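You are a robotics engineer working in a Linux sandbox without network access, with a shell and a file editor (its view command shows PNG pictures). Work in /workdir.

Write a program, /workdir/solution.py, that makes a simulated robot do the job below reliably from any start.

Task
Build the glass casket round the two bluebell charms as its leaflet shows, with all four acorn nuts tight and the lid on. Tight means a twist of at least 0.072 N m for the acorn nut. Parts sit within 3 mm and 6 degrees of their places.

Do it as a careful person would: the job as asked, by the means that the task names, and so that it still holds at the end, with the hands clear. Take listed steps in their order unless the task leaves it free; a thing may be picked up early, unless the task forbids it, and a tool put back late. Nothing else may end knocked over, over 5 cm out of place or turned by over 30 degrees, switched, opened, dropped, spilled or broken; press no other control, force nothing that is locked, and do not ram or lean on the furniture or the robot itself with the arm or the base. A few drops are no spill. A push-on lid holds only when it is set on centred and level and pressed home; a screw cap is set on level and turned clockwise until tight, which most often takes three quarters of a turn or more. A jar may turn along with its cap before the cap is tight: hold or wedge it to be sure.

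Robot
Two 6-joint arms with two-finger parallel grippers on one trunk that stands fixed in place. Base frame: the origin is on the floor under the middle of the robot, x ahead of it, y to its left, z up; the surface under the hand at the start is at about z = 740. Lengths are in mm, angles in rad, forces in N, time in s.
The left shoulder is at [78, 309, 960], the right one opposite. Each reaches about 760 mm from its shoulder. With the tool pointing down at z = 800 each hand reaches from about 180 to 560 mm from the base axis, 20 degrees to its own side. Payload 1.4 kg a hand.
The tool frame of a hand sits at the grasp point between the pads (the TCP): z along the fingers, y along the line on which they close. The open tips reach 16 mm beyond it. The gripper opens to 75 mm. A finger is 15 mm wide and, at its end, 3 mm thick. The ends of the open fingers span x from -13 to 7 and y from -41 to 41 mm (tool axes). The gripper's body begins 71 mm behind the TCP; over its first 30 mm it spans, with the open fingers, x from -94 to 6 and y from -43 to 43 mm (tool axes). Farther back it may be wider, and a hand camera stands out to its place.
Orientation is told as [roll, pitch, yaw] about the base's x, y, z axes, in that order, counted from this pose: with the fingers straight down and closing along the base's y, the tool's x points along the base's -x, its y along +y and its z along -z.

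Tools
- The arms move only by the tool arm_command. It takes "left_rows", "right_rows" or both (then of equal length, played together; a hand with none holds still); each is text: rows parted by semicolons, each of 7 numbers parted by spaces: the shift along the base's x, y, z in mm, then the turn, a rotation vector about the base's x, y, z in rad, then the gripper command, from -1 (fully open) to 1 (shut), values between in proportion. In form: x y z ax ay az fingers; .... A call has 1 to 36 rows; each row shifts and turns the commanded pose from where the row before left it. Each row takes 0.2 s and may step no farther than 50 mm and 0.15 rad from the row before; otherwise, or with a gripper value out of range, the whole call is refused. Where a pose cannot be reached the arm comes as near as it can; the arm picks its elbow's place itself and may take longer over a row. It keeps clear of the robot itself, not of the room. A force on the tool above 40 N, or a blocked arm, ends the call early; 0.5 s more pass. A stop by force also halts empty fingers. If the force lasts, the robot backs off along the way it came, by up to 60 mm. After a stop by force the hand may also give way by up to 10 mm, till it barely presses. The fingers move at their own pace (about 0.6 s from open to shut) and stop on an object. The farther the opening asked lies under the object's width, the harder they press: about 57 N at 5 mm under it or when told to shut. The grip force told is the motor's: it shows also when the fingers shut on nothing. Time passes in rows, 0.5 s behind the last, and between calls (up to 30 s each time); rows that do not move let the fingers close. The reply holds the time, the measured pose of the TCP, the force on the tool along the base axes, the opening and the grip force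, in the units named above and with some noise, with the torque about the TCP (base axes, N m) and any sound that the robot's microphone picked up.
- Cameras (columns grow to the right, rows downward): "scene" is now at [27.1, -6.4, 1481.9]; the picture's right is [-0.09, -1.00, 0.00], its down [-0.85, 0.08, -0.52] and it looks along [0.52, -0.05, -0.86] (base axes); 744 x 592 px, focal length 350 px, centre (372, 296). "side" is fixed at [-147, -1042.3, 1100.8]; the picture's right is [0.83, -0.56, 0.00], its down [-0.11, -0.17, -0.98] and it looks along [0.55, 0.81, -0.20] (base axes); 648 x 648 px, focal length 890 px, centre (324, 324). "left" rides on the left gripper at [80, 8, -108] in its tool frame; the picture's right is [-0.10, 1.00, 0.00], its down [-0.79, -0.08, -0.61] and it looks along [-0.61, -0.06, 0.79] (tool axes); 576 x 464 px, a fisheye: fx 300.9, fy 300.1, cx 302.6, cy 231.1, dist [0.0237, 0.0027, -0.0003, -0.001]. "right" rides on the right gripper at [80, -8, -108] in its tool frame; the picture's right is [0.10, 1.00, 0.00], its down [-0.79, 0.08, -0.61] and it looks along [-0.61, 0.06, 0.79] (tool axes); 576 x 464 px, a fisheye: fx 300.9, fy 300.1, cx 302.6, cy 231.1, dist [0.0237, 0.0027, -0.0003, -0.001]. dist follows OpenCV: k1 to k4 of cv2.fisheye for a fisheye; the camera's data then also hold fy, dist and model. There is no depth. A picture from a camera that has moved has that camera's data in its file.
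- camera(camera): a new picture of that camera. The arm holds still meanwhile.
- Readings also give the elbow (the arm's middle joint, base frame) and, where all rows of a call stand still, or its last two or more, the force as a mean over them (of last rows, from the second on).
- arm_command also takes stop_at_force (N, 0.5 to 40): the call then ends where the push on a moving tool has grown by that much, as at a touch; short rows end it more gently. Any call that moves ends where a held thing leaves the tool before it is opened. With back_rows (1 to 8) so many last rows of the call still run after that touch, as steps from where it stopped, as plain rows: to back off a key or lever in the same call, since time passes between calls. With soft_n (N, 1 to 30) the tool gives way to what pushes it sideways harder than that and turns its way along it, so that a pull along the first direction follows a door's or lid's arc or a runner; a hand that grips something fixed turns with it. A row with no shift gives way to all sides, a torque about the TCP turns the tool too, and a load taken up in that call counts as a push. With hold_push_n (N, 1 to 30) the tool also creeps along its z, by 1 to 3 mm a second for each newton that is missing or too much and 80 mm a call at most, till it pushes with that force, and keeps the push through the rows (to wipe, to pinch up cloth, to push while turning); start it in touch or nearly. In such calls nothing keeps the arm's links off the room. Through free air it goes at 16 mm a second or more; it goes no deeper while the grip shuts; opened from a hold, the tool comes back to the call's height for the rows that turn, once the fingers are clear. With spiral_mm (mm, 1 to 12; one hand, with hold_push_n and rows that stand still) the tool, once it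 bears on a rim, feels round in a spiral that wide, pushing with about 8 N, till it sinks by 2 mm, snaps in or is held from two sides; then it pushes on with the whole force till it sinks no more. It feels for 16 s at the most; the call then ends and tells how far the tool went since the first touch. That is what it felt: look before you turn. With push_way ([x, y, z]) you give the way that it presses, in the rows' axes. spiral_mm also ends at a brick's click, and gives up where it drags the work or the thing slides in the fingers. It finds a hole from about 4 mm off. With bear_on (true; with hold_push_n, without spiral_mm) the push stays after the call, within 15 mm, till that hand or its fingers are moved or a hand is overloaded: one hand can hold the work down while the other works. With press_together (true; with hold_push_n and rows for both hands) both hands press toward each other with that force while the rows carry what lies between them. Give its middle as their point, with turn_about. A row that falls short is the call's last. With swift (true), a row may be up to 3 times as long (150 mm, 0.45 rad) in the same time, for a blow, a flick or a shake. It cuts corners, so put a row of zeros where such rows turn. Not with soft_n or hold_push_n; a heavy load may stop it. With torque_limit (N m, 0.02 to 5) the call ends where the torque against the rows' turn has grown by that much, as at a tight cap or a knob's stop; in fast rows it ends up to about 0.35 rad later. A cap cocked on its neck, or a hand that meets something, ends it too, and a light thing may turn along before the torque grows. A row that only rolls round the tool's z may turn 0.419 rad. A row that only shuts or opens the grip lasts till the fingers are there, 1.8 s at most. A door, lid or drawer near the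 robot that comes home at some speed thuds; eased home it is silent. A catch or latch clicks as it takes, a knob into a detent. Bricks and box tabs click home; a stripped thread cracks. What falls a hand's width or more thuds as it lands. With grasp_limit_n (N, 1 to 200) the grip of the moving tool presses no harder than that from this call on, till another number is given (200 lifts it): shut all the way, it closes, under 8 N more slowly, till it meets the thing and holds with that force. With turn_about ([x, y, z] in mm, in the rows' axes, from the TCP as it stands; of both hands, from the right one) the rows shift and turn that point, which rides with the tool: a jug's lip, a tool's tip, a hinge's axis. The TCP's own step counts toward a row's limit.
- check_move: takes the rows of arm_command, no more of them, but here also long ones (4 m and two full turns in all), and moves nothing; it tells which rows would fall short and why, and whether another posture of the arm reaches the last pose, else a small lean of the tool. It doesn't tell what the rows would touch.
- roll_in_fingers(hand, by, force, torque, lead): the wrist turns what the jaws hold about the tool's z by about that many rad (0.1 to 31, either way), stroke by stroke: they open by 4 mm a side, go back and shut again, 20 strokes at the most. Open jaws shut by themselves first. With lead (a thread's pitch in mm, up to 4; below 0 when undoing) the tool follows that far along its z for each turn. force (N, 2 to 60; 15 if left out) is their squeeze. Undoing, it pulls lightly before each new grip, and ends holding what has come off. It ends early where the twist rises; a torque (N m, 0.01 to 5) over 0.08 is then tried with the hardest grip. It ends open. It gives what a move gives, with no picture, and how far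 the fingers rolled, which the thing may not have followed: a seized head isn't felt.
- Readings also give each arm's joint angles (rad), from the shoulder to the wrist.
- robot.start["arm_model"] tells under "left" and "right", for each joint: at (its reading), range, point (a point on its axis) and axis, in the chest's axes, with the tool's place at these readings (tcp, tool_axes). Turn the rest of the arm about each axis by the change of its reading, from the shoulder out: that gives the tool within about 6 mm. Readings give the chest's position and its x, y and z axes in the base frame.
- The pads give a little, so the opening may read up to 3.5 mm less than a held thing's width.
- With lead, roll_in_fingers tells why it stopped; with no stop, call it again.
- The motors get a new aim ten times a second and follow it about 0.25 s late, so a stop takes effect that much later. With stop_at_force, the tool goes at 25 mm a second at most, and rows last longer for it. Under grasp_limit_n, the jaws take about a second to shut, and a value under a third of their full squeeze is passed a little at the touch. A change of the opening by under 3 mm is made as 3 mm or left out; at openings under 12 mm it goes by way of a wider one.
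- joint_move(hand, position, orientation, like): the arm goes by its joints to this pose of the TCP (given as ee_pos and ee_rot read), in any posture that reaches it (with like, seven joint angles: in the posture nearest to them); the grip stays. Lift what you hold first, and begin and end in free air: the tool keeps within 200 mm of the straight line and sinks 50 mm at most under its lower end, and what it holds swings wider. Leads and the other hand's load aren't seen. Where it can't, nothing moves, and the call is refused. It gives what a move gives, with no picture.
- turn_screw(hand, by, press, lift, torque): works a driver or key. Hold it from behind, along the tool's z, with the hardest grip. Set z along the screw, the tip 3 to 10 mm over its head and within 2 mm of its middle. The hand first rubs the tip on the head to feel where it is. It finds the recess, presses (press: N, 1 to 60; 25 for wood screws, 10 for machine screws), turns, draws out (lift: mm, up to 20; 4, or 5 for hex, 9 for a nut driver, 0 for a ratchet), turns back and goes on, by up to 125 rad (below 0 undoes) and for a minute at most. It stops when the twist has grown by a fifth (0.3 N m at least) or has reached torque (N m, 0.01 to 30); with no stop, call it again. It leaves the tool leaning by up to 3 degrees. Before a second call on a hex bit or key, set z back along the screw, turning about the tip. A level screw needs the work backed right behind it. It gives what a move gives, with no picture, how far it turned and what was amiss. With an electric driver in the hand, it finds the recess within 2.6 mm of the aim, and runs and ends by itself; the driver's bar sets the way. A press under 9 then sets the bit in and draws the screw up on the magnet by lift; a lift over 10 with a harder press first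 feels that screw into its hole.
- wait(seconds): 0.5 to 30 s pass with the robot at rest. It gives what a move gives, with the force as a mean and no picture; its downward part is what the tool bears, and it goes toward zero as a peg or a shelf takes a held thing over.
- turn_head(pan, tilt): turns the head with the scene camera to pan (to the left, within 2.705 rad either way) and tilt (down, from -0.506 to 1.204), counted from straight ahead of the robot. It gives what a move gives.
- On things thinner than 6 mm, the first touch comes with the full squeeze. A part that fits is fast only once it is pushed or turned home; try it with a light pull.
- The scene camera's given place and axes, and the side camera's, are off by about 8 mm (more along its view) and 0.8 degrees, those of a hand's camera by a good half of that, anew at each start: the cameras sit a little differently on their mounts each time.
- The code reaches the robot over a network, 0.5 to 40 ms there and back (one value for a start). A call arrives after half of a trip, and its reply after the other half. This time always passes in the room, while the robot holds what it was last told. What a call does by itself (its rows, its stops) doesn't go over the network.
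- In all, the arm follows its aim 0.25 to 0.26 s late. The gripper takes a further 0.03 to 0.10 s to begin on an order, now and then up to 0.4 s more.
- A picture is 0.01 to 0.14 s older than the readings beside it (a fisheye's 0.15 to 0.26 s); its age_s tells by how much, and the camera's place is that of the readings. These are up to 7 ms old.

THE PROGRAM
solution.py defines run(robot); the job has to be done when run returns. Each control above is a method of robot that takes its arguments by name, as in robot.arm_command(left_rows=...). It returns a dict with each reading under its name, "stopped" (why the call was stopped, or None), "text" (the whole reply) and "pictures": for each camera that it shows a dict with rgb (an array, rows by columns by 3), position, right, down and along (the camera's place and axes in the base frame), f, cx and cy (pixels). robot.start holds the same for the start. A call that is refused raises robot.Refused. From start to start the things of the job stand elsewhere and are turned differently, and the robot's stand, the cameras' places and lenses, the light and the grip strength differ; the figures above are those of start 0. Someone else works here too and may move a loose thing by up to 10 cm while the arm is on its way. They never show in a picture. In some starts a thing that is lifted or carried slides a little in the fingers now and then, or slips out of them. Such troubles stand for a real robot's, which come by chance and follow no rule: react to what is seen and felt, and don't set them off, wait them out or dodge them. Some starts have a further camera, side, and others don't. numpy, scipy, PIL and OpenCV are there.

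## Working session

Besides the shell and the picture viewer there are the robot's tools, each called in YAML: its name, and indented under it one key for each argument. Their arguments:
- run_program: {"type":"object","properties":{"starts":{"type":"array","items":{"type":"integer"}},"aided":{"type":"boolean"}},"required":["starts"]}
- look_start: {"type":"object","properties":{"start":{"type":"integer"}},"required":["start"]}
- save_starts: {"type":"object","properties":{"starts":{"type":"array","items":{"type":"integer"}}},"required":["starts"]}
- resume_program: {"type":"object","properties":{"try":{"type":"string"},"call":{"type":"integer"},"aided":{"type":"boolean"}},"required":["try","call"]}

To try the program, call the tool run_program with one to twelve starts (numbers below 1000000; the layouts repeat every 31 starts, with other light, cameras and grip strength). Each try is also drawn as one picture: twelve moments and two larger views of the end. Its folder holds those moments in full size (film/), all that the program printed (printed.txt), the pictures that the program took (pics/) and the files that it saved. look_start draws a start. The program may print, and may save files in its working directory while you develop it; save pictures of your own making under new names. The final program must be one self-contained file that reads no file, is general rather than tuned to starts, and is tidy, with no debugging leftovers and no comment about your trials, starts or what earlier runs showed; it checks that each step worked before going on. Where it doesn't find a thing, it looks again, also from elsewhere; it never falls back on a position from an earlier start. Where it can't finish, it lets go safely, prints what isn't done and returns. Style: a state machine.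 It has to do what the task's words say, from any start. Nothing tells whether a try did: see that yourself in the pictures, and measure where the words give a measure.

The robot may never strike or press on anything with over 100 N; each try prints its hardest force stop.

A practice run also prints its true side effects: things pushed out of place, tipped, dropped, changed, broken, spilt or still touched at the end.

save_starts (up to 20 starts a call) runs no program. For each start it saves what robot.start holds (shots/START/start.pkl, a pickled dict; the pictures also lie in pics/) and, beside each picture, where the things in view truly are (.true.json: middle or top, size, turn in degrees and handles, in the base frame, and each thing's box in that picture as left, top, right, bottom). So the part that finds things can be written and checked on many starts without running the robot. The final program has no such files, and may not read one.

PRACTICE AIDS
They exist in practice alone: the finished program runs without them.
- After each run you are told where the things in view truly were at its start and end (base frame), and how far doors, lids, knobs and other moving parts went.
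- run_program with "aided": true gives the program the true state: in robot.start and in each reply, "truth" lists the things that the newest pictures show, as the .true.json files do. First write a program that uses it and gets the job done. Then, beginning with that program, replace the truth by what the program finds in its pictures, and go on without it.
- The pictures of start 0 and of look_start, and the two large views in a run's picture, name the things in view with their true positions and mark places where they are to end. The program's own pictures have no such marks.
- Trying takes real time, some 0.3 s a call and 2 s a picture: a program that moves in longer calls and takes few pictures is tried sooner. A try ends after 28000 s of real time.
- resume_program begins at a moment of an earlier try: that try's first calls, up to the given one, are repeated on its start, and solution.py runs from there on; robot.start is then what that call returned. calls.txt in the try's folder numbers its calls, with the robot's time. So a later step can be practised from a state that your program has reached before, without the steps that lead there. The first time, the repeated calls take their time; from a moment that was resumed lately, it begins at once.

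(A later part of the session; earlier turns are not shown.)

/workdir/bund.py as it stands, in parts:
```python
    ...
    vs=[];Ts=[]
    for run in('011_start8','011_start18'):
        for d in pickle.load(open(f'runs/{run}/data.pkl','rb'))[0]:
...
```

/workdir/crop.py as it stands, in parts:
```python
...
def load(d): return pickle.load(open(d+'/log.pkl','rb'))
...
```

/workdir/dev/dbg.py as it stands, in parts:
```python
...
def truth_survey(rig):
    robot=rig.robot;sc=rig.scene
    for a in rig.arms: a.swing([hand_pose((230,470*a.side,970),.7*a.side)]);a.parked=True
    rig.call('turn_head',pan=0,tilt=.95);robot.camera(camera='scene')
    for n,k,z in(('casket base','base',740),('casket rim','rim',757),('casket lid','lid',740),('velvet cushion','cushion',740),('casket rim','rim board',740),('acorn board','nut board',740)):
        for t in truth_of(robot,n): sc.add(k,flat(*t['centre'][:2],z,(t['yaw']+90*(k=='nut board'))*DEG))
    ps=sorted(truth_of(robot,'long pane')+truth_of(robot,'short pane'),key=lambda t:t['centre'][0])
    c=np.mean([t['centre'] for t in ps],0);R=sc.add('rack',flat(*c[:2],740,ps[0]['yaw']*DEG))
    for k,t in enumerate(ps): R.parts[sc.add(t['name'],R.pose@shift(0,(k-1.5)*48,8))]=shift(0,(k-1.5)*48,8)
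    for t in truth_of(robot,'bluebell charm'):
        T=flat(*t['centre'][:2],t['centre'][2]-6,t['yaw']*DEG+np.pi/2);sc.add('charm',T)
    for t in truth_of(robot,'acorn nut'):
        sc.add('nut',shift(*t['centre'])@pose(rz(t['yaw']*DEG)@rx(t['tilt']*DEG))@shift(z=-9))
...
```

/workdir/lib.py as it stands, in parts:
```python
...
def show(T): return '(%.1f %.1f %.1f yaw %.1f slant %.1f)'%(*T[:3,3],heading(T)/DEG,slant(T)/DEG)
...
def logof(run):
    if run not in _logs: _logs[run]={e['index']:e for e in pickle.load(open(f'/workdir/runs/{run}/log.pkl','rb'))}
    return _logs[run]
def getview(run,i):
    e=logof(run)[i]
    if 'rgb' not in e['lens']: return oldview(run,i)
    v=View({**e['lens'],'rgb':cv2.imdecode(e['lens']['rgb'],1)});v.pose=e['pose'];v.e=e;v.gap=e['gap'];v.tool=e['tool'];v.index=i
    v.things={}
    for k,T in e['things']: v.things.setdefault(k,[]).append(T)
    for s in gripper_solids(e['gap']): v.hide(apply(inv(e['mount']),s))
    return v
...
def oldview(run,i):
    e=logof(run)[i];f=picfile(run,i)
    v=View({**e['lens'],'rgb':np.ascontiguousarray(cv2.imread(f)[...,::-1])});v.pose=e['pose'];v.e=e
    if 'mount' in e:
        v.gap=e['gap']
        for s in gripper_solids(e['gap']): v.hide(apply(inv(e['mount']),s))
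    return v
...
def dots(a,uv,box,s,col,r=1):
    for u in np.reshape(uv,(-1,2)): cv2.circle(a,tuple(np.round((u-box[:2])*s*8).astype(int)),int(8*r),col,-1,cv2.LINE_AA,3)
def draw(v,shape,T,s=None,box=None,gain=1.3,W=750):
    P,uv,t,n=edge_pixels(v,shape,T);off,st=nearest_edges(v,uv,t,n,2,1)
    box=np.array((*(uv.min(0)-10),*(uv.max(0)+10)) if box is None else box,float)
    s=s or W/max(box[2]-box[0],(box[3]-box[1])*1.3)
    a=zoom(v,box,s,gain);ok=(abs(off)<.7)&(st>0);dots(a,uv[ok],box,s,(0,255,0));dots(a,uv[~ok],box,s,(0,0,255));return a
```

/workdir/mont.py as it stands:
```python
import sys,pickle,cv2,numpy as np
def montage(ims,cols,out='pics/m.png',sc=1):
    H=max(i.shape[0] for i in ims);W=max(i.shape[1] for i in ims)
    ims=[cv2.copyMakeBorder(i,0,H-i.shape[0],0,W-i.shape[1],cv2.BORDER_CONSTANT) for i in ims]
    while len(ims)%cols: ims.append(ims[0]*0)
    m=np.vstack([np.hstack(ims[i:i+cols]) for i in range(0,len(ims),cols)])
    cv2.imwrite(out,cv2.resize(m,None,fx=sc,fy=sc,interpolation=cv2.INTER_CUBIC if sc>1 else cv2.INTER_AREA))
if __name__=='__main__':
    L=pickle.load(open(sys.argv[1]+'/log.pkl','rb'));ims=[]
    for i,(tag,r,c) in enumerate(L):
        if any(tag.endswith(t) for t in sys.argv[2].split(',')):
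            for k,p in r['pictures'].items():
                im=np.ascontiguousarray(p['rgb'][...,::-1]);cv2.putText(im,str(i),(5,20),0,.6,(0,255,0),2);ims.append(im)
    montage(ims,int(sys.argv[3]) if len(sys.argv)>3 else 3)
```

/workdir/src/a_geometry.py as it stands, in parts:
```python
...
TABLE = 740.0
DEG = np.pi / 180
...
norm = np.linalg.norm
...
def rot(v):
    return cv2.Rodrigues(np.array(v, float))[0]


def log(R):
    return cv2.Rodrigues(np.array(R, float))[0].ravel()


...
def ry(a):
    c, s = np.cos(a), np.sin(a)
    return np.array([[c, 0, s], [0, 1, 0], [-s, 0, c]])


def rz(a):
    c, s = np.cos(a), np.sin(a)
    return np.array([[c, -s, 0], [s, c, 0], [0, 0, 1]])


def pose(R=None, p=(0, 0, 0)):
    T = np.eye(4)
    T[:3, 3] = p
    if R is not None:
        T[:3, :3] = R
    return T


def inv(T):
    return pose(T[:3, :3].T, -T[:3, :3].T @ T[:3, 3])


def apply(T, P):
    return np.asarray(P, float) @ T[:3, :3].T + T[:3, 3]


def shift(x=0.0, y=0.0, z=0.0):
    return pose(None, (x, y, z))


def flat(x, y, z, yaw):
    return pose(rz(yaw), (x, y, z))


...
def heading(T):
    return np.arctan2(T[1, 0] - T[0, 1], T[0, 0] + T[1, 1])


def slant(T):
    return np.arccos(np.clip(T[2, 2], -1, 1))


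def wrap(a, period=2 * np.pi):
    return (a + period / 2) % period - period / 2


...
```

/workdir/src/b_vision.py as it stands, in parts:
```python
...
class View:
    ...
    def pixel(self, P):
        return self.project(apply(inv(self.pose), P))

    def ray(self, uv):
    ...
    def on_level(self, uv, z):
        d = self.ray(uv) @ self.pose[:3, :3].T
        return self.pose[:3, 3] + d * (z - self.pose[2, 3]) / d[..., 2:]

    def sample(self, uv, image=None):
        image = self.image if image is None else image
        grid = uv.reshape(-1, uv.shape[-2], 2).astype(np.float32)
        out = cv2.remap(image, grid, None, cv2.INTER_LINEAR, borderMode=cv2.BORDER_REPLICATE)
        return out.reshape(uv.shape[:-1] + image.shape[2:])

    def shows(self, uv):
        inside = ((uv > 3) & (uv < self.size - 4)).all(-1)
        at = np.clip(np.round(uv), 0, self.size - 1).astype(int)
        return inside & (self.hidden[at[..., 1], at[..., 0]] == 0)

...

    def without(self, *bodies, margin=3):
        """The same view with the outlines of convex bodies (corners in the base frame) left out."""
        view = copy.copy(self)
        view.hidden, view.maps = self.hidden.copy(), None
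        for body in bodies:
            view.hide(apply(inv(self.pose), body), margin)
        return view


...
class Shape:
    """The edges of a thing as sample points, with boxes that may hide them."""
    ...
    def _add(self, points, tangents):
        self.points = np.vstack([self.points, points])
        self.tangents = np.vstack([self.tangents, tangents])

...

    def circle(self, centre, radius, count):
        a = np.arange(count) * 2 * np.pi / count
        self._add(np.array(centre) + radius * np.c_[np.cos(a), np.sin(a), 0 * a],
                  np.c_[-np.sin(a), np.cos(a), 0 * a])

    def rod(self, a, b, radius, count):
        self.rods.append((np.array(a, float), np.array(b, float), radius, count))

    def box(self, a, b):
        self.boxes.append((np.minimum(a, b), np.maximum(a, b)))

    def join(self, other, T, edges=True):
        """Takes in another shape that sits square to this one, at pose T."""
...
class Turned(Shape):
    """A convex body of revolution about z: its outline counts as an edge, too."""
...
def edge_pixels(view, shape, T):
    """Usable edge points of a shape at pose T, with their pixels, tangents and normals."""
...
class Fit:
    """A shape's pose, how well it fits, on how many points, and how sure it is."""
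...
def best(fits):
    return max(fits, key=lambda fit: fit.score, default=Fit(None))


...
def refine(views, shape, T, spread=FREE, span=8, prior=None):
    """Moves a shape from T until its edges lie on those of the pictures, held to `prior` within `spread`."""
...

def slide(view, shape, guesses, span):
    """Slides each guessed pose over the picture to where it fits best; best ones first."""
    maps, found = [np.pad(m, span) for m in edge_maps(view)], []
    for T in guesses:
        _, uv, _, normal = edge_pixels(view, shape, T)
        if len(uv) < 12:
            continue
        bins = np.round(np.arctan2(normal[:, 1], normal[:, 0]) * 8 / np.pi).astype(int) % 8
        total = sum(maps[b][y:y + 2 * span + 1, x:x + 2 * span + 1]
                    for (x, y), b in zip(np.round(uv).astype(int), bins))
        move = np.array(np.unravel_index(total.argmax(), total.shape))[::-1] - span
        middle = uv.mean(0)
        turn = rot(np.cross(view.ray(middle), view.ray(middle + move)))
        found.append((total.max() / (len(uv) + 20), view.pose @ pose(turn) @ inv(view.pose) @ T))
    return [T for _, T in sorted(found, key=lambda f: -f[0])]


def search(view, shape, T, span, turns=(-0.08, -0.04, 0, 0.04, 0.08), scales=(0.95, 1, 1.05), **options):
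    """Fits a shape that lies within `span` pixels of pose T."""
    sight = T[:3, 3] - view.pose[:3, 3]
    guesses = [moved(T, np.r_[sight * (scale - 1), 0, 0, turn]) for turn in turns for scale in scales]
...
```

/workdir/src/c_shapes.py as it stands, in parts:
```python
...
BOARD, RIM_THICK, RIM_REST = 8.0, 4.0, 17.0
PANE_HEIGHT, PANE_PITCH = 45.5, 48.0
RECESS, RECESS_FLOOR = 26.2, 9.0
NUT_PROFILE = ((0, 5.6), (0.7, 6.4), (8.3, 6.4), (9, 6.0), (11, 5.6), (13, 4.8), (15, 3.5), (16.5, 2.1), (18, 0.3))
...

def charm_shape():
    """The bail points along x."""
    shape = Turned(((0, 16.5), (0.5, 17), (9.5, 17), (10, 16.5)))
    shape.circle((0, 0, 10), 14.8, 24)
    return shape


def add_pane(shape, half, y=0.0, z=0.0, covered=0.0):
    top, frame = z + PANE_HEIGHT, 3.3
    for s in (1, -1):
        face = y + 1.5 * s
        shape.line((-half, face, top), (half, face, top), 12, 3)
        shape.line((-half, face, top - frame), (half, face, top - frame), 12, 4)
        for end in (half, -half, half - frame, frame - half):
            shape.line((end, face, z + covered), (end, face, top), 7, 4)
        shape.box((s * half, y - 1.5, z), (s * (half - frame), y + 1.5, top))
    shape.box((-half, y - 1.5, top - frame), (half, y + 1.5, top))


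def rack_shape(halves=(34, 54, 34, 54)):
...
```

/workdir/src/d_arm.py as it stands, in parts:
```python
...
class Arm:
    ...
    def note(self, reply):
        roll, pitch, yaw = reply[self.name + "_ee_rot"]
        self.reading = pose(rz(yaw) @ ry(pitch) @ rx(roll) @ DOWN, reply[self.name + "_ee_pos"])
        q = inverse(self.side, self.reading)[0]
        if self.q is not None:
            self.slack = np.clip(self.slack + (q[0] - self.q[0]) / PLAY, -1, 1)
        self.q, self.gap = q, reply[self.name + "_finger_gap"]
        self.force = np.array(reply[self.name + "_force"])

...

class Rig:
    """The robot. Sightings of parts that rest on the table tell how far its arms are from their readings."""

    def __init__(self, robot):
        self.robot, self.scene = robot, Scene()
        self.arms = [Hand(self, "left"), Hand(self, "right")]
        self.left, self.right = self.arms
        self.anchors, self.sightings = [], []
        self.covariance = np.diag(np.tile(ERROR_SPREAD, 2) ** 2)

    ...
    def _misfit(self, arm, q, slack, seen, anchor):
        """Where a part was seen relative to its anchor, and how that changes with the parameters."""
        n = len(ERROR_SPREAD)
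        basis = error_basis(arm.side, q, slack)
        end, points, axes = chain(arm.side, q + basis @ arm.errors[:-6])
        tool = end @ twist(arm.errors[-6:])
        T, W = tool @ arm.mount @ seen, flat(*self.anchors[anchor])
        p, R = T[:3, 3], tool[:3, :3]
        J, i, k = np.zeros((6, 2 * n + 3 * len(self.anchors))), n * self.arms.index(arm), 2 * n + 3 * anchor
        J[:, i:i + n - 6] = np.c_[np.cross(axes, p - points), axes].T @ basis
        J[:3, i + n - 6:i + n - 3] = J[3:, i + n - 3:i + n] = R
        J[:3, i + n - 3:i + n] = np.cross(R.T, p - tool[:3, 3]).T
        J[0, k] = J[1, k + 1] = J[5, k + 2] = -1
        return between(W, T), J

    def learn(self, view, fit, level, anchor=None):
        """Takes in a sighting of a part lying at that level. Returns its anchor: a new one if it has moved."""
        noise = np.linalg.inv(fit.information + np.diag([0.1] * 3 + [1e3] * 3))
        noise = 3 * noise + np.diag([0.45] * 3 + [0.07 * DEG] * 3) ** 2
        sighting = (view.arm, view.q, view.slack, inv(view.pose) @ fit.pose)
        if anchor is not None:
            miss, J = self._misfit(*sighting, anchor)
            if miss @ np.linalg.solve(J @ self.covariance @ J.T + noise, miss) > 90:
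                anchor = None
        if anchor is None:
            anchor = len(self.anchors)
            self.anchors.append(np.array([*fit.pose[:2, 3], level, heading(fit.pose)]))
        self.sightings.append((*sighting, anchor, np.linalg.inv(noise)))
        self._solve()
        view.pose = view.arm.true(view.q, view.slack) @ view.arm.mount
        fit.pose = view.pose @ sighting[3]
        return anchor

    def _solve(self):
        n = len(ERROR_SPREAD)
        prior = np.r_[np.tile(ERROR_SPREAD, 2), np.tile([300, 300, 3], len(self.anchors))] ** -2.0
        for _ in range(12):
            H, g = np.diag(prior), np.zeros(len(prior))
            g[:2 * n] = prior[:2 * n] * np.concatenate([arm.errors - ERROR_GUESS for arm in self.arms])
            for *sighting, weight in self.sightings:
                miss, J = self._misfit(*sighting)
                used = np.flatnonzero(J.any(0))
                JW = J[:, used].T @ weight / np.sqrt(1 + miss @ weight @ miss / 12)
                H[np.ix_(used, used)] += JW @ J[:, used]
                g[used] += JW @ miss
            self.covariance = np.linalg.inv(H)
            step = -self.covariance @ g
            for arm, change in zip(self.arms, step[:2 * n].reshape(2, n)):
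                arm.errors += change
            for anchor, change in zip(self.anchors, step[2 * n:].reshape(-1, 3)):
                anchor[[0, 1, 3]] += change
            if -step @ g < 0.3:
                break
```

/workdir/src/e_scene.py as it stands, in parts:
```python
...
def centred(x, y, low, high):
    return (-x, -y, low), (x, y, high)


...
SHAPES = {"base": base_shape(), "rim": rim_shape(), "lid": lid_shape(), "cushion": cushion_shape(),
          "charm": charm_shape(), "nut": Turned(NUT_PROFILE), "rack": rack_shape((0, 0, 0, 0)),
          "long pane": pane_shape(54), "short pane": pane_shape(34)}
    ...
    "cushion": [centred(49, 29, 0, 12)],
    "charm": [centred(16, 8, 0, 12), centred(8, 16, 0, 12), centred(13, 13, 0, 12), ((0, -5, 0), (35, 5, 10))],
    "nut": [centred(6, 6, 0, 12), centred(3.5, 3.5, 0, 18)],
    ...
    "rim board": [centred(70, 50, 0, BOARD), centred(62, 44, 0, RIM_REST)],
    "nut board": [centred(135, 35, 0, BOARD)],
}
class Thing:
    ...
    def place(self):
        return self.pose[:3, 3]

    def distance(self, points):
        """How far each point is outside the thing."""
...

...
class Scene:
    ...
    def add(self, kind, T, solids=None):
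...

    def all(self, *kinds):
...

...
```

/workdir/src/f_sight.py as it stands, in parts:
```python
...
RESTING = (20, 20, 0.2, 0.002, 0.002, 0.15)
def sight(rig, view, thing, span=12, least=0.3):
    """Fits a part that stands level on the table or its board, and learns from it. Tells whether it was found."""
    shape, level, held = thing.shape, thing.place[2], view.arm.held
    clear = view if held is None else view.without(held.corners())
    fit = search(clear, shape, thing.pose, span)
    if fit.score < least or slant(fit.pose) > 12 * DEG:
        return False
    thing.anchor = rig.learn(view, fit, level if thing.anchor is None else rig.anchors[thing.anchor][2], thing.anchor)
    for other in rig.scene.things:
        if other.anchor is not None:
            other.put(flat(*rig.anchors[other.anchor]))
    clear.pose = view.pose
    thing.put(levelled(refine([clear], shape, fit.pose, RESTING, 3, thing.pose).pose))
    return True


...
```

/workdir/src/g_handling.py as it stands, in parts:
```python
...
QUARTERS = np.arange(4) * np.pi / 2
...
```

View /workdir/pics/m.png

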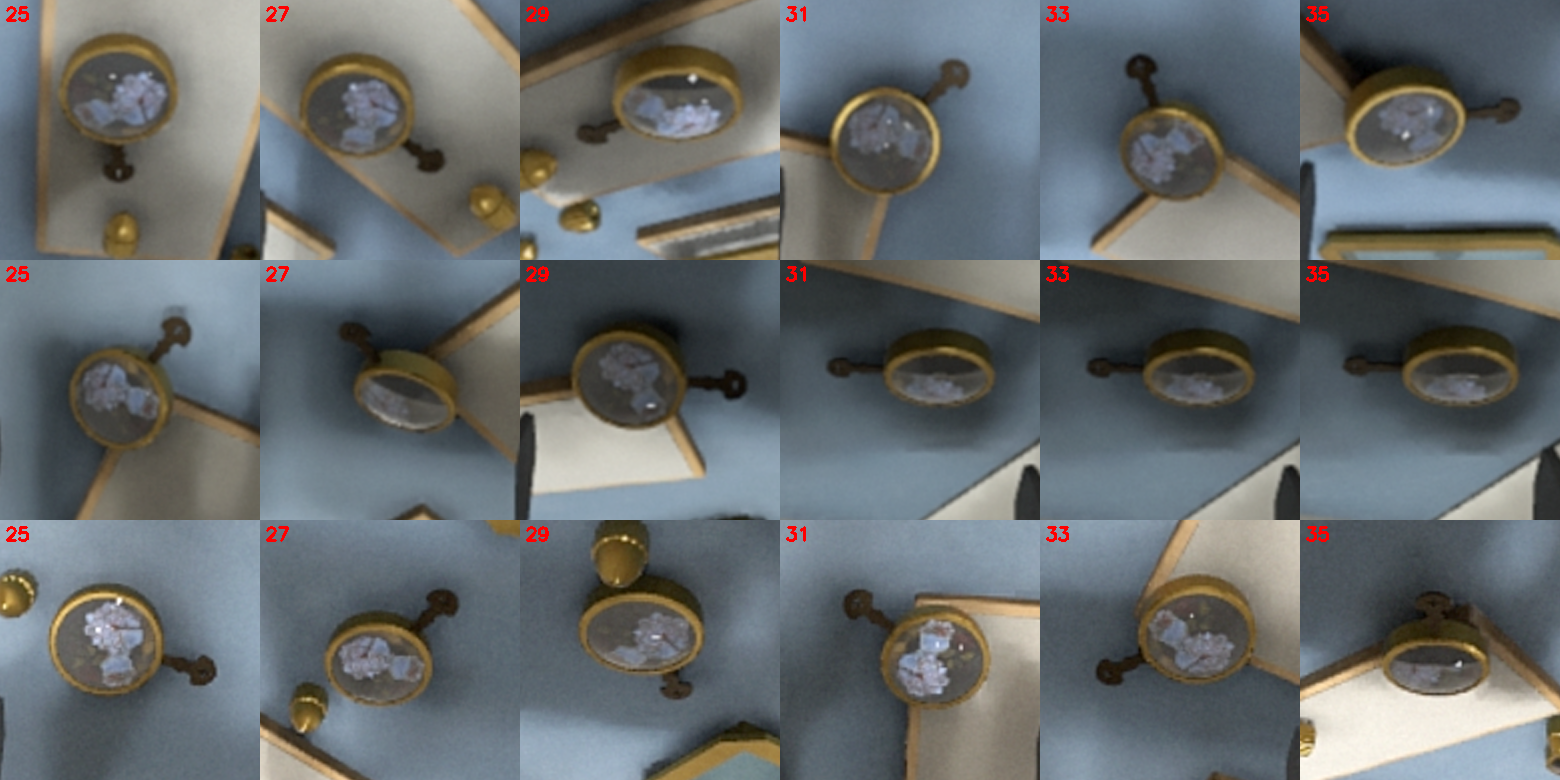

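View /workdir/pics/m2.png

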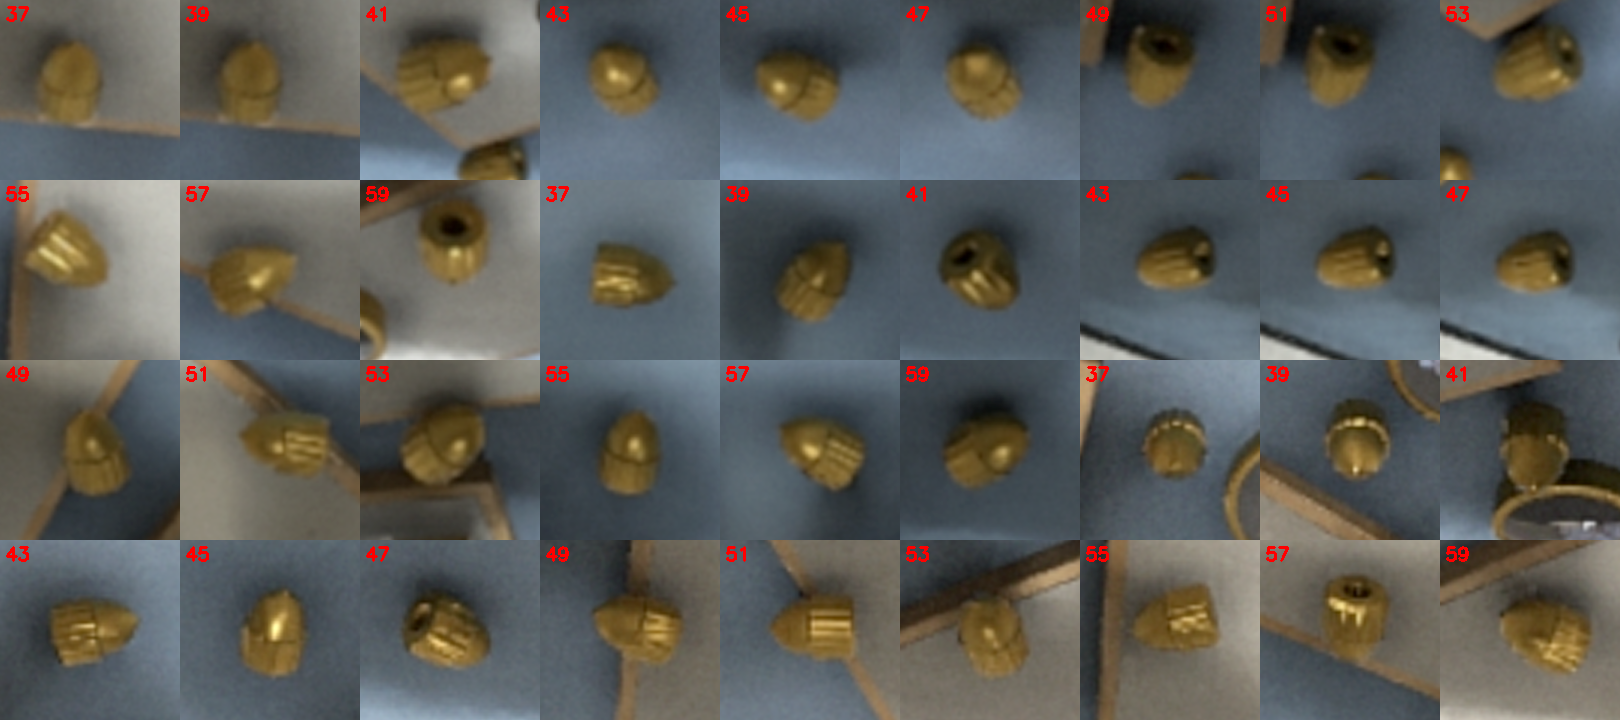

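```bash
cd /workdir; cat > t.py <<'E'
from lib import *
from scipy.optimize import minimize
def ch(p,bail=True):
    h,ro,ri,zb,rc,rr,w=p
    s=Turned(((0,ro-.6),(.6,ro),(h-.4,ro),(h,ro-.4)));s.circle((0,0,h),ri,24)
    if bail:
        a=np.linspace(-2.3,2.3,12);s._add(np.c_[rc+rr*np.cos(a),rr*np.sin(a),zb+0*a],np.c_[-np.sin(a),np.cos(a),0*a])
        s.rod((19,0,zb),(25,0,zb),w,4)
    return s
D=[]
for R,k in(('016_start31',0),('016_start13',0),('016_start13',1),('016_start38',1)):
    L=[i for i in logof(R) if i>23][3*k:3*k+3];V=[getview(R,i) for i in L];T=V[0].things['charm'][k]
    for v in V[:3 if R!='016_start38' else 1]:
        p=[7.5,17,14.8,4,30.5,4.7,2]
        fs=[search(v,ch(p),T@flat(0,0,0,d)@shift(x=-9),25,turns=(-.1,0,.1),scales=(1,),spread=(20,20,.2,.002,.002,.3)) for d in QUARTERS]
        f=best(fs);print(R,v.index,[round(x.score,2) for x in fs],show(f.pose),show(T));D.append([v,flat(*f.pose[:2,3],T[2,3],heading(f.pose))])
def cost(p):
    s=ch(p);c=0
    for d in D:
        f=refine([d[0]],s,d[1],(20,20,.2,.002,.002,.3),3);c-=f.score
    return c/len(D)
p=np.array([7.5,17,14.8,4,30.5,4.7,2.])
for it in range(3):
    for j in range(7):
        c=[(cost(p+np.eye(7)[j]*d),d) for d in np.array([-1,-.5,-.25,0,.25,.5,1])/(1+it)];p[j]+=min(c)[1]
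    print(p,min(c)[0])
montage([draw(v,ch(p),refine([v],ch(p),T,(20,20,.2,.002,.002,.3),4).pose,W=390) for v,T in D[:8]],4)
E
python3 t.py
```

```text
016_start31 25 [np.float64(0.45), np.float64(0.28), np.float64(0.2), np.float64(0.29)] (553.8 -362.4 746.9 yaw -1.4 slant 1.3) (565.4 -358.9 748.0 yaw -1.2 slant 0.0)
016_start31 27 [np.float64(0.44), np.float64(0.3), np.float64(0.19), np.float64(0.33)] (554.1 -361.0 747.8 yaw -1.8 slant 0.6) (565.4 -358.9 748.0 yaw -1.2 slant 0.0)
016_start31 29 [np.float64(0.3), np.float64(0.29), np.float64(0.19), np.float64(0.2)] (554.9 -360.8 744.5 yaw 3.6 slant 1.5) (565.4 -358.9 748.0 yaw -1.2 slant 0.0)
016_start13 25 [np.float64(0.55), np.float64(0.3), np.float64(0.42), np.float64(0.43)] (457.4 -196.8 740.5 yaw 92.8 slant 0.5) (456.7 -189.2 740.0 yaw 93.2 slant 0.0)
016_start13 27 [np.float64(0.46), np.float64(0.34), np.float64(0.22), np.float64(0.26)] (458.5 -197.0 739.6 yaw 92.7 slant 0.4) (456.7 -189.2 740.0 yaw 93.2 slant 0.0)
016_start13 29 [np.float64(0.41), np.float64(0.26), np.float64(0.21), np.float64(0.3)] (456.8 -196.8 741.2 yaw 92.4 slant 0.6) (456.7 -189.2 740.0 yaw 93.2 slant 0.0)
016_start13 31 [np.float64(0.43), np.float64(0.32), np.float64(0.32), np.float64(0.36)] (456.1 -308.8 747.6 yaw -125.2 slant 0.5) (452.1 -317.2 748.0 yaw -125.8 slant 0.0)
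016_start13 33 [np.float64(0.43), np.float64(0.41), np.float64(0.3), np.float64(0.33)] (457.3 -309.4 747.8 yaw -124.8 slant 0.2) (452.1 -317.2 748.0 yaw -125.8 slant 0.0)
016_start13 35 [np.float64(0.39), np.float64(0.33), np.float64(0.26), np.float64(0.35)] (456.6 -308.5 748.5 yaw -125.6 slant 0.3) (452.1 -317.2 748.0 yaw -125.8 slant 0.0)
016_start38 31 [np.float64(0.34), np.float64(0.21), np.float64(0.29), np.float64(0.23)] (667.0 -106.1 736.3 yaw -67.0 slant 1.3) (672.5 -113.2 740.0 yaw -69.2 slant 0.0)
[ 7.75 17.   14.8   4.   30.5   4.95  2.  ] -0.3995184124307692
[ 7.75 17.   14.68  4.5  30.    4.95  2.  ] -0.4048081593822156
[ 7.75 17.   14.68  4.5  30.33  4.95  2.  ] -0.40563938283234613
```

View /workdir/pics/m.png

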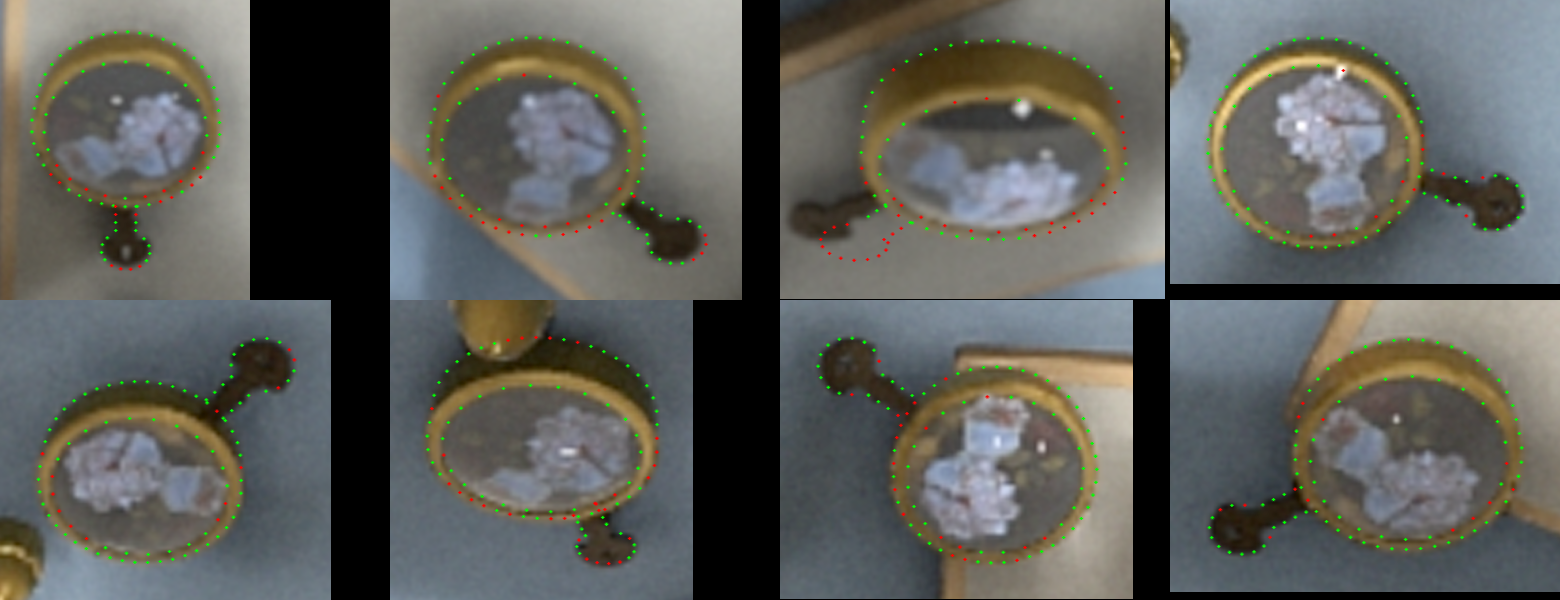

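```bash
cd /workdir; python3 - <<'E'
s=open('src/c_shapes.py').read()
a=s.index('def charm_shape');b=s.index('def add_pane')
s=s[:a]+'''def disc_shape():
    shape = Turned(((0, 16.4), (0.6, 17), (7.35, 17), (7.75, 16.6)))
    shape.circle((0, 0, 7.75), 14.7, 24)
    return shape


def add_bail(shape):
    """A charm's bail points along x."""
    shape.circle((BAIL[0], 0, BAIL[2]), 4.9, 12, 2.3)
    shape.rod((19, 0, BAIL[2]), (25, 0, BAIL[2]), 2, 4)
    shape.box((-12, -12, 0), (16.5, 12, 8))
    return shape


'''+s[b:]
s=s.replace("RECESS, RECESS_FLOOR = 26.2, 9.0","RECESS, RECESS_FLOOR, BAIL = 26.2, 10.0, np.array([30.3, 0, 4.5])")
open('src/c_shapes.py','w').write(s)
s=open('src/e_scene.py').read()
s=s.replace('"charm": charm_shape(),','"disc": disc_shape(), "bail": add_bail(Shape()), "charm": add_bail(disc_shape()),\n         ')
s=s.replace('''"charm": [centred(16, 8, 0, 12), centred(8, 16, 0, 12), centred(13, 13, 0, 12), ((0, -5, 0), (35, 5, 10))],''','''"charm": [centred(16.5, 7, 0, 8), centred(7, 16.5, 0, 8), centred(13, 13, 0, 11), ((0, -5, 2), (35, 5, 7))],''')
open('src/e_scene.py','w').write(s)
s=open('src/b_vision.py').read()
s=s.replace('''    def circle(self, centre, radius, count):
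        a = np.arange(count) * 2 * np.pi / count
''','''    def circle(self, centre, radius, count, half_arc=np.pi):
        a = (2 * np.arange(count) + 1 - count) * half_arc / count
''')
s=s.replace('''def slide(view, shape, guesses, span):
    """Slides each guessed pose over the picture to where it fits best; best ones first."""''','''def slide(view, shape, guesses, span, level=False):
    """Slides each guessed pose over the picture, or on its level, to where it fits best; best ones first."""''')
s=s.replace('''        turn = rot(np.cross(view.ray(middle), view.ray(middle + move)))
        found.append((total.max() / (len(uv) + 20), view.pose @ pose(turn) @ inv(view.pose) @ T))
''','''        if level:
            height = apply(T, points)[:, 2].mean()
            change = shift(*(view.on_level(middle + move, height) - view.on_level(middle, height)))
        else:
            change = view.pose @ pose(rot(np.cross(view.ray(middle), view.ray(middle + move)))) @ inv(view.pose)
        found.append((total.max() / (len(uv) + 20), change @ T))
''').replace("        _, uv, _, normal = edge_pixels(view, shape, T)\n        if len(uv) < 12:","        points, uv, _, normal = edge_pixels(view, shape, T)\n        if len(uv) < 12:")
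s=s.replace('''    def without(self''','''    def brass(self):
        """The same view, showing only how yellow each pixel is."""
        view = copy.copy(self)
        yellow = (self.image[..., 1] - self.image[..., 2]) / (self.image.sum(2) + 6)
        view.image, view.maps = np.repeat(200 * yellow[..., None], 3, 2), None
        return view

    def without(self''')
open('src/b_vision.py','w').write(s)
E
cat > src/f_small.py <<'E'


# ---------------------------------------------------------------- finding charms and nuts from close by

def span_of(view, place, mm):
    return int(mm * view.focal[0] / norm(place - view.pose[:3, 3])) + 2


def levels_at(scene, place, margin):
    """The heights at which a small thing may lie there: on the table, on the nuts' board, or either."""
    outside = min((board.distance(np.array([[*place[:2], TABLE + 1]]))[0] for board in scene.all("nut board")), default=99)
    local = [abs(apply(inv(board.pose), place)[:2]) - board.solids[0, 1, :2] for board in scene.all("nut board")]
    outside = min((side.max() for side in local), default=0)
    return [TABLE] * bool(outside > -margin) + [TABLE + BOARD] * bool(outside < margin)


def bail_merit(view, T):
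    """How well the picture shows a dark bail where a charm at pose T would have it."""
    points, uv, _, normal = edge_pixels(view, SHAPES["bail"], T)
    if len(points) < 4:
        return 0.0
    core = np.c_[np.minimum(points[:, 0], BAIL[0]), 0 * points[:, 0], points[:, 2]]
    inside, outside = (view.sample(view.pixel(apply(T, core + (points - core) * k))[None])[0] for k in (0.45, 1.7))
    darker = np.log((outside[:, 1:].sum(1) + 8) / (inside[:, 1:].sum(1) + 8))
    return np.clip(darker, -0.2, 0.45).sum() / 20


def fit_charm(views, place, levels, spread=15):
    """A charm lying near that place, level or leaning on something. The last view counts most."""
    view, disc = views[-1], SHAPES["disc"]
    guesses = [flat(*place[:2], z, 0) for z in levels]
    level = best(refine([view], disc, T, RESTING, 4) for T in slide(view, disc, guesses, span_of(view, place, spread), True))
    if level.pose is None:
        return level
    middle, leaning = apply(level.pose, (0, 0, 5)), []
    for a in np.arange(8) * np.pi / 4:
        start = pose(rot(rz(a)[:, 0] * 20 * DEG), view.on_level(view.pixel(middle), TABLE + 11)) @ shift(z=-5)
        leaning.append(refine(views, disc, start, (20, 20, 1, 0.1, 0.1, 0.01), 6))
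    leaning = best(fit for fit in leaning if 6 * DEG < slant(fit.pose) < 40 * DEG)
    rival = np.mean([refine([v], disc, level.pose, RESTING, 4).score for v in views])
    fit, free = (leaning, (20, 20, 0.2, 0.004, 0.004, 0.1)) if leaning.score > rival + 0.02 else (level, RESTING)
    turns = [fit.pose @ pose(rz(a)) for a in np.arange(0, 360, 3) * DEG]
    merits = [np.mean([bail_merit(v, T) for v in views]) for T in turns]
    fit = refine([view], SHAPES["charm"], turns[np.argmax(merits)], free, 3)
    fit.bail = max(merits)
    return fit


def lying(place, yaw, level):
    """Pose of a nut that lies with its middle at that place and its dome toward yaw."""
    return pose(rz(yaw) @ ry(np.pi / 2), (*place[:2], level + 6.45)) @ shift(z=-NUT_MIDDLE)


NUT_MIDDLE = 7.0


def outline_match(view, T, span):
    """Slides a nut's outline over the brass in the picture. Gives the match and the shift in pixels."""
    outline = cv2.convexHull(view.pixel(apply(T, SHAPES["nut"].skin)).astype(np.float32))[:, 0]
    corner, size = np.floor(outline.min(0)) - 4, np.ptp(outline, axis=0).astype(int) + 10
    fine = np.zeros(4 * size[::-1], np.uint8)
    cv2.fillConvexPoly(fine, np.round(((outline - corner + 0.5) * 4 - 0.5) * 8).astype(np.int32), 255, shift=3)
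    inside = cv2.resize(fine, size, interpolation=cv2.INTER_AREA).astype(np.float32) / 255
    around = cv2.dilate(inside, cv2.getStructuringElement(cv2.MORPH_ELLIPSE, (7, 7))) - inside
    grid = np.dstack(np.meshgrid(*(corner[i] - span + np.arange(size[i] + 2 * span) for i in (0, 1))))
    brass = np.clip((view.sample(grid)[..., 0] - 34) / 12, -1, 1) * view.shows(grid)
    match = cv2.matchTemplate(brass.astype(np.float32), inside - 0.7 * around, cv2.TM_CCORR) / (inside + 0.7 * around).sum()
    away = norm(np.indices(match.shape) - span, axis=0) / span
    y, x = np.unravel_index((match - 0.1 * away ** 2 - (away > 1)).argmax(), match.shape)
    return match[y, x], np.array([x, y]) - span


def fit_nut(views, place, levels, spread=15):
    """A nut lying or standing near that place. The last view counts most."""
    views, fits = [view.brass() for view in views], []
    for level in levels:
        for T in [flat(*place[:2], level, 0)] + [lying(place, yaw, level) for yaw in np.arange(16) * np.pi / 8]:
            middle, spots, score = apply(T, (0, 0, NUT_MIDDLE)), [], 0
            for view in views:
                match, move = outline_match(view, T, span_of(view, middle, spread))
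                spots.append(view.on_level(view.pixel(middle) + move, middle[2]))
                score += match / len(views)
            fits.append(Fit(shift(*(spots[-1] - middle)) @ T, score - 0.01 * max(norm(spots[-1] - spots[0]) - 1.5, 0)))
    finer = []
    for fit in sorted(fits, key=lambda fit: -fit.score)[:5]:
        upright = slant(fit.pose) < 0.5
        parts = [refine([view], SHAPES["nut"], fit.pose, (20, 20, 0.02, 0.002, 0.002, 0.002 if upright else 0.1), 4)
                 for view in views]
        finer.append(Fit(parts[-1].pose, fit.score + np.mean([part.score for part in parts])))
    return best(finer)
E
cat > t.py <<'E'
from lib import *
ims=[]
for R in('016_start31','016_start38','016_start13'):
    L=[i for i in logof(R) if i>23]
    v=getview(R,L[0]);order=[(k,T) for k,T in v.e['things'] if k in('charm','nut')]
    sc=Scene();B=v.things['nut board'][0];sc.add('nut board',B)
    for n,(k,T) in enumerate(order):
        V=[getview(R,i) for i in L[3*n:3*n+3]]
        c=apply(T,(0,0,7 if k=='nut' else 0));lv=levels_at(sc,c,20)
        out=[]
        for vs in ([0],[1],[2],[0,1],[1,2],[2,0]):
            t0=time.time()
            if k=='nut':
                f=fit_nut([V[j] for j in vs],c,lv);m=apply(f.pose,(0,0,7))-c
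                out.append('%.2f(%.1f %.1f %.0f a%.0f)'%(f.score,*m,np.arccos(f.pose[:3,2]@T[:3,2]*.99999)/DEG))
            else:
                f=fit_charm([V[j] for j in vs],c,lv,20);m=f.pose[:3,3]-c
                out.append('%.2f/%.2f(%.1f %.1f %.0f y%.0f s%.0f)'%(f.score,f.bail,*m,wrap(heading(f.pose)-heading(T))/DEG,slant(f.pose)/DEG))
        print(R[-2:],k,len(lv),' '.join(out),'%.2fs'%(time.time()-t0))
E
python3 t.py
```

```text
Traceback (most recent call last):
  File "/workdir/t.py", line 6, in <module>
    sc=Scene();B=v.things['nut board'][0];sc.add('nut board',B)
                 ~~~~~~~~^^^^^^^^^^^^^
KeyError: 'nut board'
```

```bash
cd /workdir; sed -i "s/sc=Scene();B=v.things\['nut board'\]\[0\];sc.add('nut board',B)/sc=Scene();[sc.add('nut board',B) for B in v.things.get('nut board',[])]/" t.py; sed -i '/outside = min((board.distance/d' src/f_small.py; python3 t.py
```

```text
31 charm 2 0.47/0.41(-12.0 -3.4 -0 y0 s0) 0.42/0.45(-11.3 -2.0 -0 y1 s0) 0.31/0.35(-7.6 2.8 -8 y4 s0) 0.42/0.41(-11.3 -2.0 -0 y1 s0) 0.17/0.25(-9.6 -4.4 -2 y-0 s12) 0.47/0.41(-12.0 -3.4 -0 y0 s0) 0.21s
31 charm 2 0.50/0.45(7.9 -7.3 2 y-0 s24) 0.31/0.42(7.3 -9.5 3 y-6 s19) 0.36/0.39(5.2 -7.8 3 y-2 s18) 0.34/0.38(7.0 -8.7 4 y134 s20) 0.32/0.42(5.2 -7.7 3 y-2 s20) 0.50/0.41(7.6 -7.0 2 y2 s17) 0.36s
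31 nut 2 0.83(6.7 -2.9 -9 a116) 0.88(6.6 -2.7 -9 a116) 0.86(7.3 6.1 -9 a118) 0.85(6.6 -2.7 -9 a116) 0.77(-0.9 -3.2 -1 a119) 0.74(-1.2 -2.7 -1 a119) 0.12s
31 nut 2 0.60(-3.9 -0.4 -1 a84) 0.81(-2.8 0.7 -1 a111) 0.62(-3.2 -0.2 -1 a83) 0.68(-2.8 0.7 -1 a111) 0.69(-0.4 0.6 -1 a106) 0.61(-3.9 -0.4 -1 a84) 0.13s
31 nut 2 0.95(-6.7 -5.1 -1 a102) 0.94(-6.8 -5.1 -1 a102) 0.73(-6.2 -6.1 -1 a106) 0.95(-6.8 -5.1 -1 a102) 0.83(-6.2 -6.1 -1 a106) 0.83(-6.7 -5.1 -1 a102) 0.13s
31 nut 2 0.63(1.6 -6.0 -9 a70) 0.96(0.6 -10.6 -9 a74) 0.97(4.4 2.7 -9 a70) 0.69(0.6 -10.6 -9 a74) 0.70(-2.9 -5.0 -1 a67) 0.60(-1.0 -5.3 -1 a65) 0.13s
38 charm 2 0.43/0.45(5.7 0.7 -1 y2 s22) 0.22/0.39(5.1 3.4 -1 y-1 s23) 0.37/0.45(6.9 1.3 -1 y10 s13) 0.20/0.34(4.7 5.4 -2 y16 s15) 0.35/0.24(7.5 2.7 -2 y-46 s19) 0.41/0.45(6.4 0.9 -2 y2 s23) 0.23s
38 charm 2 0.25/0.37(-9.4 4.7 -0 y-2 s0) 0.24/0.36(-9.5 5.4 -0 y-1 s0) 0.24/0.33(-9.7 4.3 -0 y-2 s0) 0.24/0.36(-9.5 5.4 -0 y-1 s0) 0.24/0.35(-9.7 4.3 -0 y-2 s0) 0.25/0.35(-9.4 4.7 -0 y-2 s0) 0.22s
38 nut 2 0.74(2.8 3.7 -1 a83) 1.03(3.9 2.2 -1 a92) 0.97(1.4 4.6 -1 a81) 0.90(4.0 2.2 -1 a89) 0.98(1.4 4.6 -1 a81) 0.85(2.8 3.7 -1 a83) 0.12s
38 nut 2 0.93(-4.6 -2.9 -1 a61) 0.94(-4.7 -3.0 -1 a61) 0.94(-3.4 -2.2 -1 a62) 0.94(-4.7 -3.0 -1 a61) 0.92(-3.4 -2.2 -1 a62) 0.93(-4.6 -2.9 -1 a61) 0.13s
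38 nut 2 0.97(4.8 2.7 -9 a7) 0.90(4.7 -0.5 -9 a2) 0.88(2.3 7.2 -9 a177) 0.93(4.7 -0.5 -9 a2) 0.71(1.6 6.5 -9 a8) 0.92(-0.6 -0.1 -1 a3) 0.12s
38 nut 2 0.95(1.3 3.2 -0 a90) 0.91(1.1 4.2 -1 a87) 1.05(1.0 2.2 -1 a75) 0.92(1.1 4.2 -1 a87) 0.90(-0.6 0.9 -1 a93) 0.97(0.2 2.6 -1 a97) 0.13s
13 charm 2 0.58/0.45(0.7 -7.7 0 y-0 s0) 0.49/0.45(1.6 -7.5 0 y-0 s0) 0.39/0.38(0.3 -6.9 0 y-0 s0) 0.49/0.45(1.6 -7.5 0 y-0 s0) 0.39/0.39(0.3 -6.8 0 y-1 s0) 0.58/0.40(0.7 -7.7 0 y-0 s0) 0.21s
13 charm 2 0.46/0.45(3.8 8.4 0 y0 s0) 0.49/0.45(5.1 8.1 0 y0 s0) 0.42/0.27(4.5 8.7 0 y0 s0) 0.49/0.43(5.1 8.1 0 y0 s0) 0.42/0.33(4.5 8.7 0 y0 s0) 0.46/0.32(3.8 8.4 0 y0 s0) 0.24s
13 nut 2 0.57(-0.7 0.6 -0 a0) 0.73(1.0 1.3 -0 a0) 1.00(-0.8 0.7 -1 a90) 0.62(1.0 1.3 -0 a0) 0.78(0.6 2.2 -0 a0) 0.69(-0.7 0.6 -0 a0) 0.13s
13 nut 2 0.96(2.3 0.2 -1 a91) 0.98(3.1 0.6 -1 a90) 0.86(3.1 2.4 -1 a84) 0.97(3.1 0.6 -1 a90) 0.92(3.1 2.4 -1 a84) 0.90(2.3 0.2 -1 a91) 0.14s
13 nut 2 1.04(5.9 3.0 -9 a92) 1.03(6.4 -0.9 -9 a88) 0.87(5.9 11.1 -9 a93) 1.02(6.4 -0.9 -9 a88) 0.84(-1.3 1.9 -1 a86) 0.84(-2.2 2.4 -1 a88) 0.25s
13 nut 2 1.11(0.7 1.3 -9 a88) 1.09(-0.1 -3.2 -9 a89) 1.01(2.9 11.4 -9 a88) 0.94(-2.1 1.5 -1 a92) 0.96(-3.7 2.3 -1 a90) 0.91(-3.6 0.5 -1 a90) 0.27s
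```

```bash
cd /workdir; python3 - <<'E'
s=open('src/d_arm.py').read()
s=s.replace("np.zeros((6, 2 * n + 3 * len(self.anchors))), n * self.arms.index(arm), 2 * n + 3 * anchor","np.zeros((6, 2 * n + 4 * len(self.anchors))), n * self.arms.index(arm), 2 * n + 4 * anchor")
s=s.replace("J[0, k] = J[1, k + 1] = J[5, k + 2] = -1","J[0, k] = J[1, k + 1] = J[2, k + 2] = J[5, k + 3] = -1")
s=s.replace("self.anchors, self.sightings = [], []","self.anchors, self.levels, self.sightings = [], [], []")
s=s.replace("""heading(fit.pose)]))
        self.sightings""","""heading(fit.pose)]))
            self.levels.append(level)
        self.sightings""")
s=s.replace("np.tile([300, 300, 3], len(self.anchors))","np.tile([300, 300, 0.5, 3], len(self.anchors))")
s=s.replace("""            for *sighting, weight in self.sightings:""","""            g[2 * n + 2::4] = prior[2 * n + 2::4] * (np.array(self.anchors)[:, 2] - self.levels)
            for *sighting, weight in self.sightings:""")
s=s.replace("""step[2 * n:].reshape(-1, 3)):
                anchor[[0, 1, 3]] += change""","""step[2 * n:].reshape(-1, 4)):
                anchor += change""")
open('src/d_arm.py','w').write(s)
s=open('src/f_sight.py').read()
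s=s.replace("shape, level, held = thing.shape, thing.place[2], view.arm.held","shape, held = thing.shape, view.arm.held")
s=s.replace("rig.learn(view, fit, level if thing.anchor is None else rig.anchors[thing.anchor][2], thing.anchor)","rig.learn(view, fit, TABLE + RIM_REST * (thing.kind == \"rim\"), thing.anchor)")
open('src/f_sight.py','w').write(s)
E
cat > zoff.py <<'E'
from lib import *
import types
class FakeRobot: start={n+k:v for n in('left','right') for k,v in(('_ee_rot',[0,0,0]),('_ee_pos',[300,300*(1 if n=='left' else -1),950]),('_finger_gap',75),('_force',[0,0,0]))}
src=open('src/d_arm.py').read().replace('300, 300, 0.5, 3','300, 300, 5, 3');exec(src[src.index('class Rig'):])
for R in('011_start8','011_start18'):
    data,mounts,P=pickle.load(open(f'runs/{R}/data.pkl','rb'));rig=Rig(FakeRobot());A={}
    for a in rig.arms: a.mount=mounts[a.name]
    for name,q,slack,T,info,n,idx in data:
        k={'casket base':'base','casket rim':'rim','casket lid':'lid','velvet cushion':'cushion','rack':'rack'}[n]
        a=rig.left if name=='left' else rig.right;v=oldview(R,idx);v.arm,v.q,v.slack=a,q,slack
        S=rack_shape() if k=='rack' else SHAPES[k]
        f=refine([v],S,v.pose@T,span=4)
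        if (name,k) not in A: A[name,k]=None
        rig._s=rig._solve
        if len(rig.sightings)%15 and len(rig.sightings)>20 and A[name,k] is not None: rig._solve=lambda:None
        A[name,k]=rig.learn(v,f,740+17*(k=='rim'),A[name,k]);rig._solve=rig._s
    rig._solve();print(R,{k:round(rig.anchors[i][2]-rig.levels[i],2) for k,i in A.items()},len(rig.anchors))
E
python3 zoff.py
cat > t.py <<'E'
from lib import *
ims=[]
for R in('016_start31','016_start38','016_start13'):
    L=[i for i in logof(R) if i>23]
    v=getview(R,L[0]);order=[(k,T) for k,T in v.e['things'] if k in('charm','nut')]
    for n,(k,T) in enumerate(order):
        if k!='nut': continue
        V=[getview(R,i) for i in L[3*n:3*n+3]]
        c=apply(T,(0,0,9));lv=[748 if c[2]>751 else 740]
        for j in range(3):
            v=V[j];f=fit_nut([V[j-1],v],c,lv);u=v.pixel(c);box=np.r_[u-30,u+30]
            a=draw(v.brass(),SHAPES['nut'],f.pose,3,box,1.2);dots(a,v.pixel(apply(f.pose,(0,0,18))),box,3,(255,0,255),3)
            cv2.putText(a,'%.2f %.0f %.0f'%(f.score,slant(f.pose)/DEG,np.arctan2(f.pose[1,2],f.pose[0,2])/DEG),(5,20),0,.55,(0,0,255),2);ims.append(a)
montage(ims,9,'pics/m2.png')
E
python3 t.py
```

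```text
011_start8 {('left', 'base'): np.float64(5.17), ('left', 'cushion'): np.float64(3.66), ('left', 'rack'): np.float64(2.87), ('right', 'base'): np.float64(6.0), ('right', 'rim'): np.float64(1.7), ('right', 'lid'): np.float64(1.66)} 6
011_start18 {('left', 'base'): np.float64(2.04), ('left', 'cushion'): np.float64(1.44), ('left', 'rack'): np.float64(0.02), ('right', 'base'): np.float64(6.66), ('right', 'rim'): np.float64(2.82), ('right', 'lid'): np.float64(2.62)} 6
```

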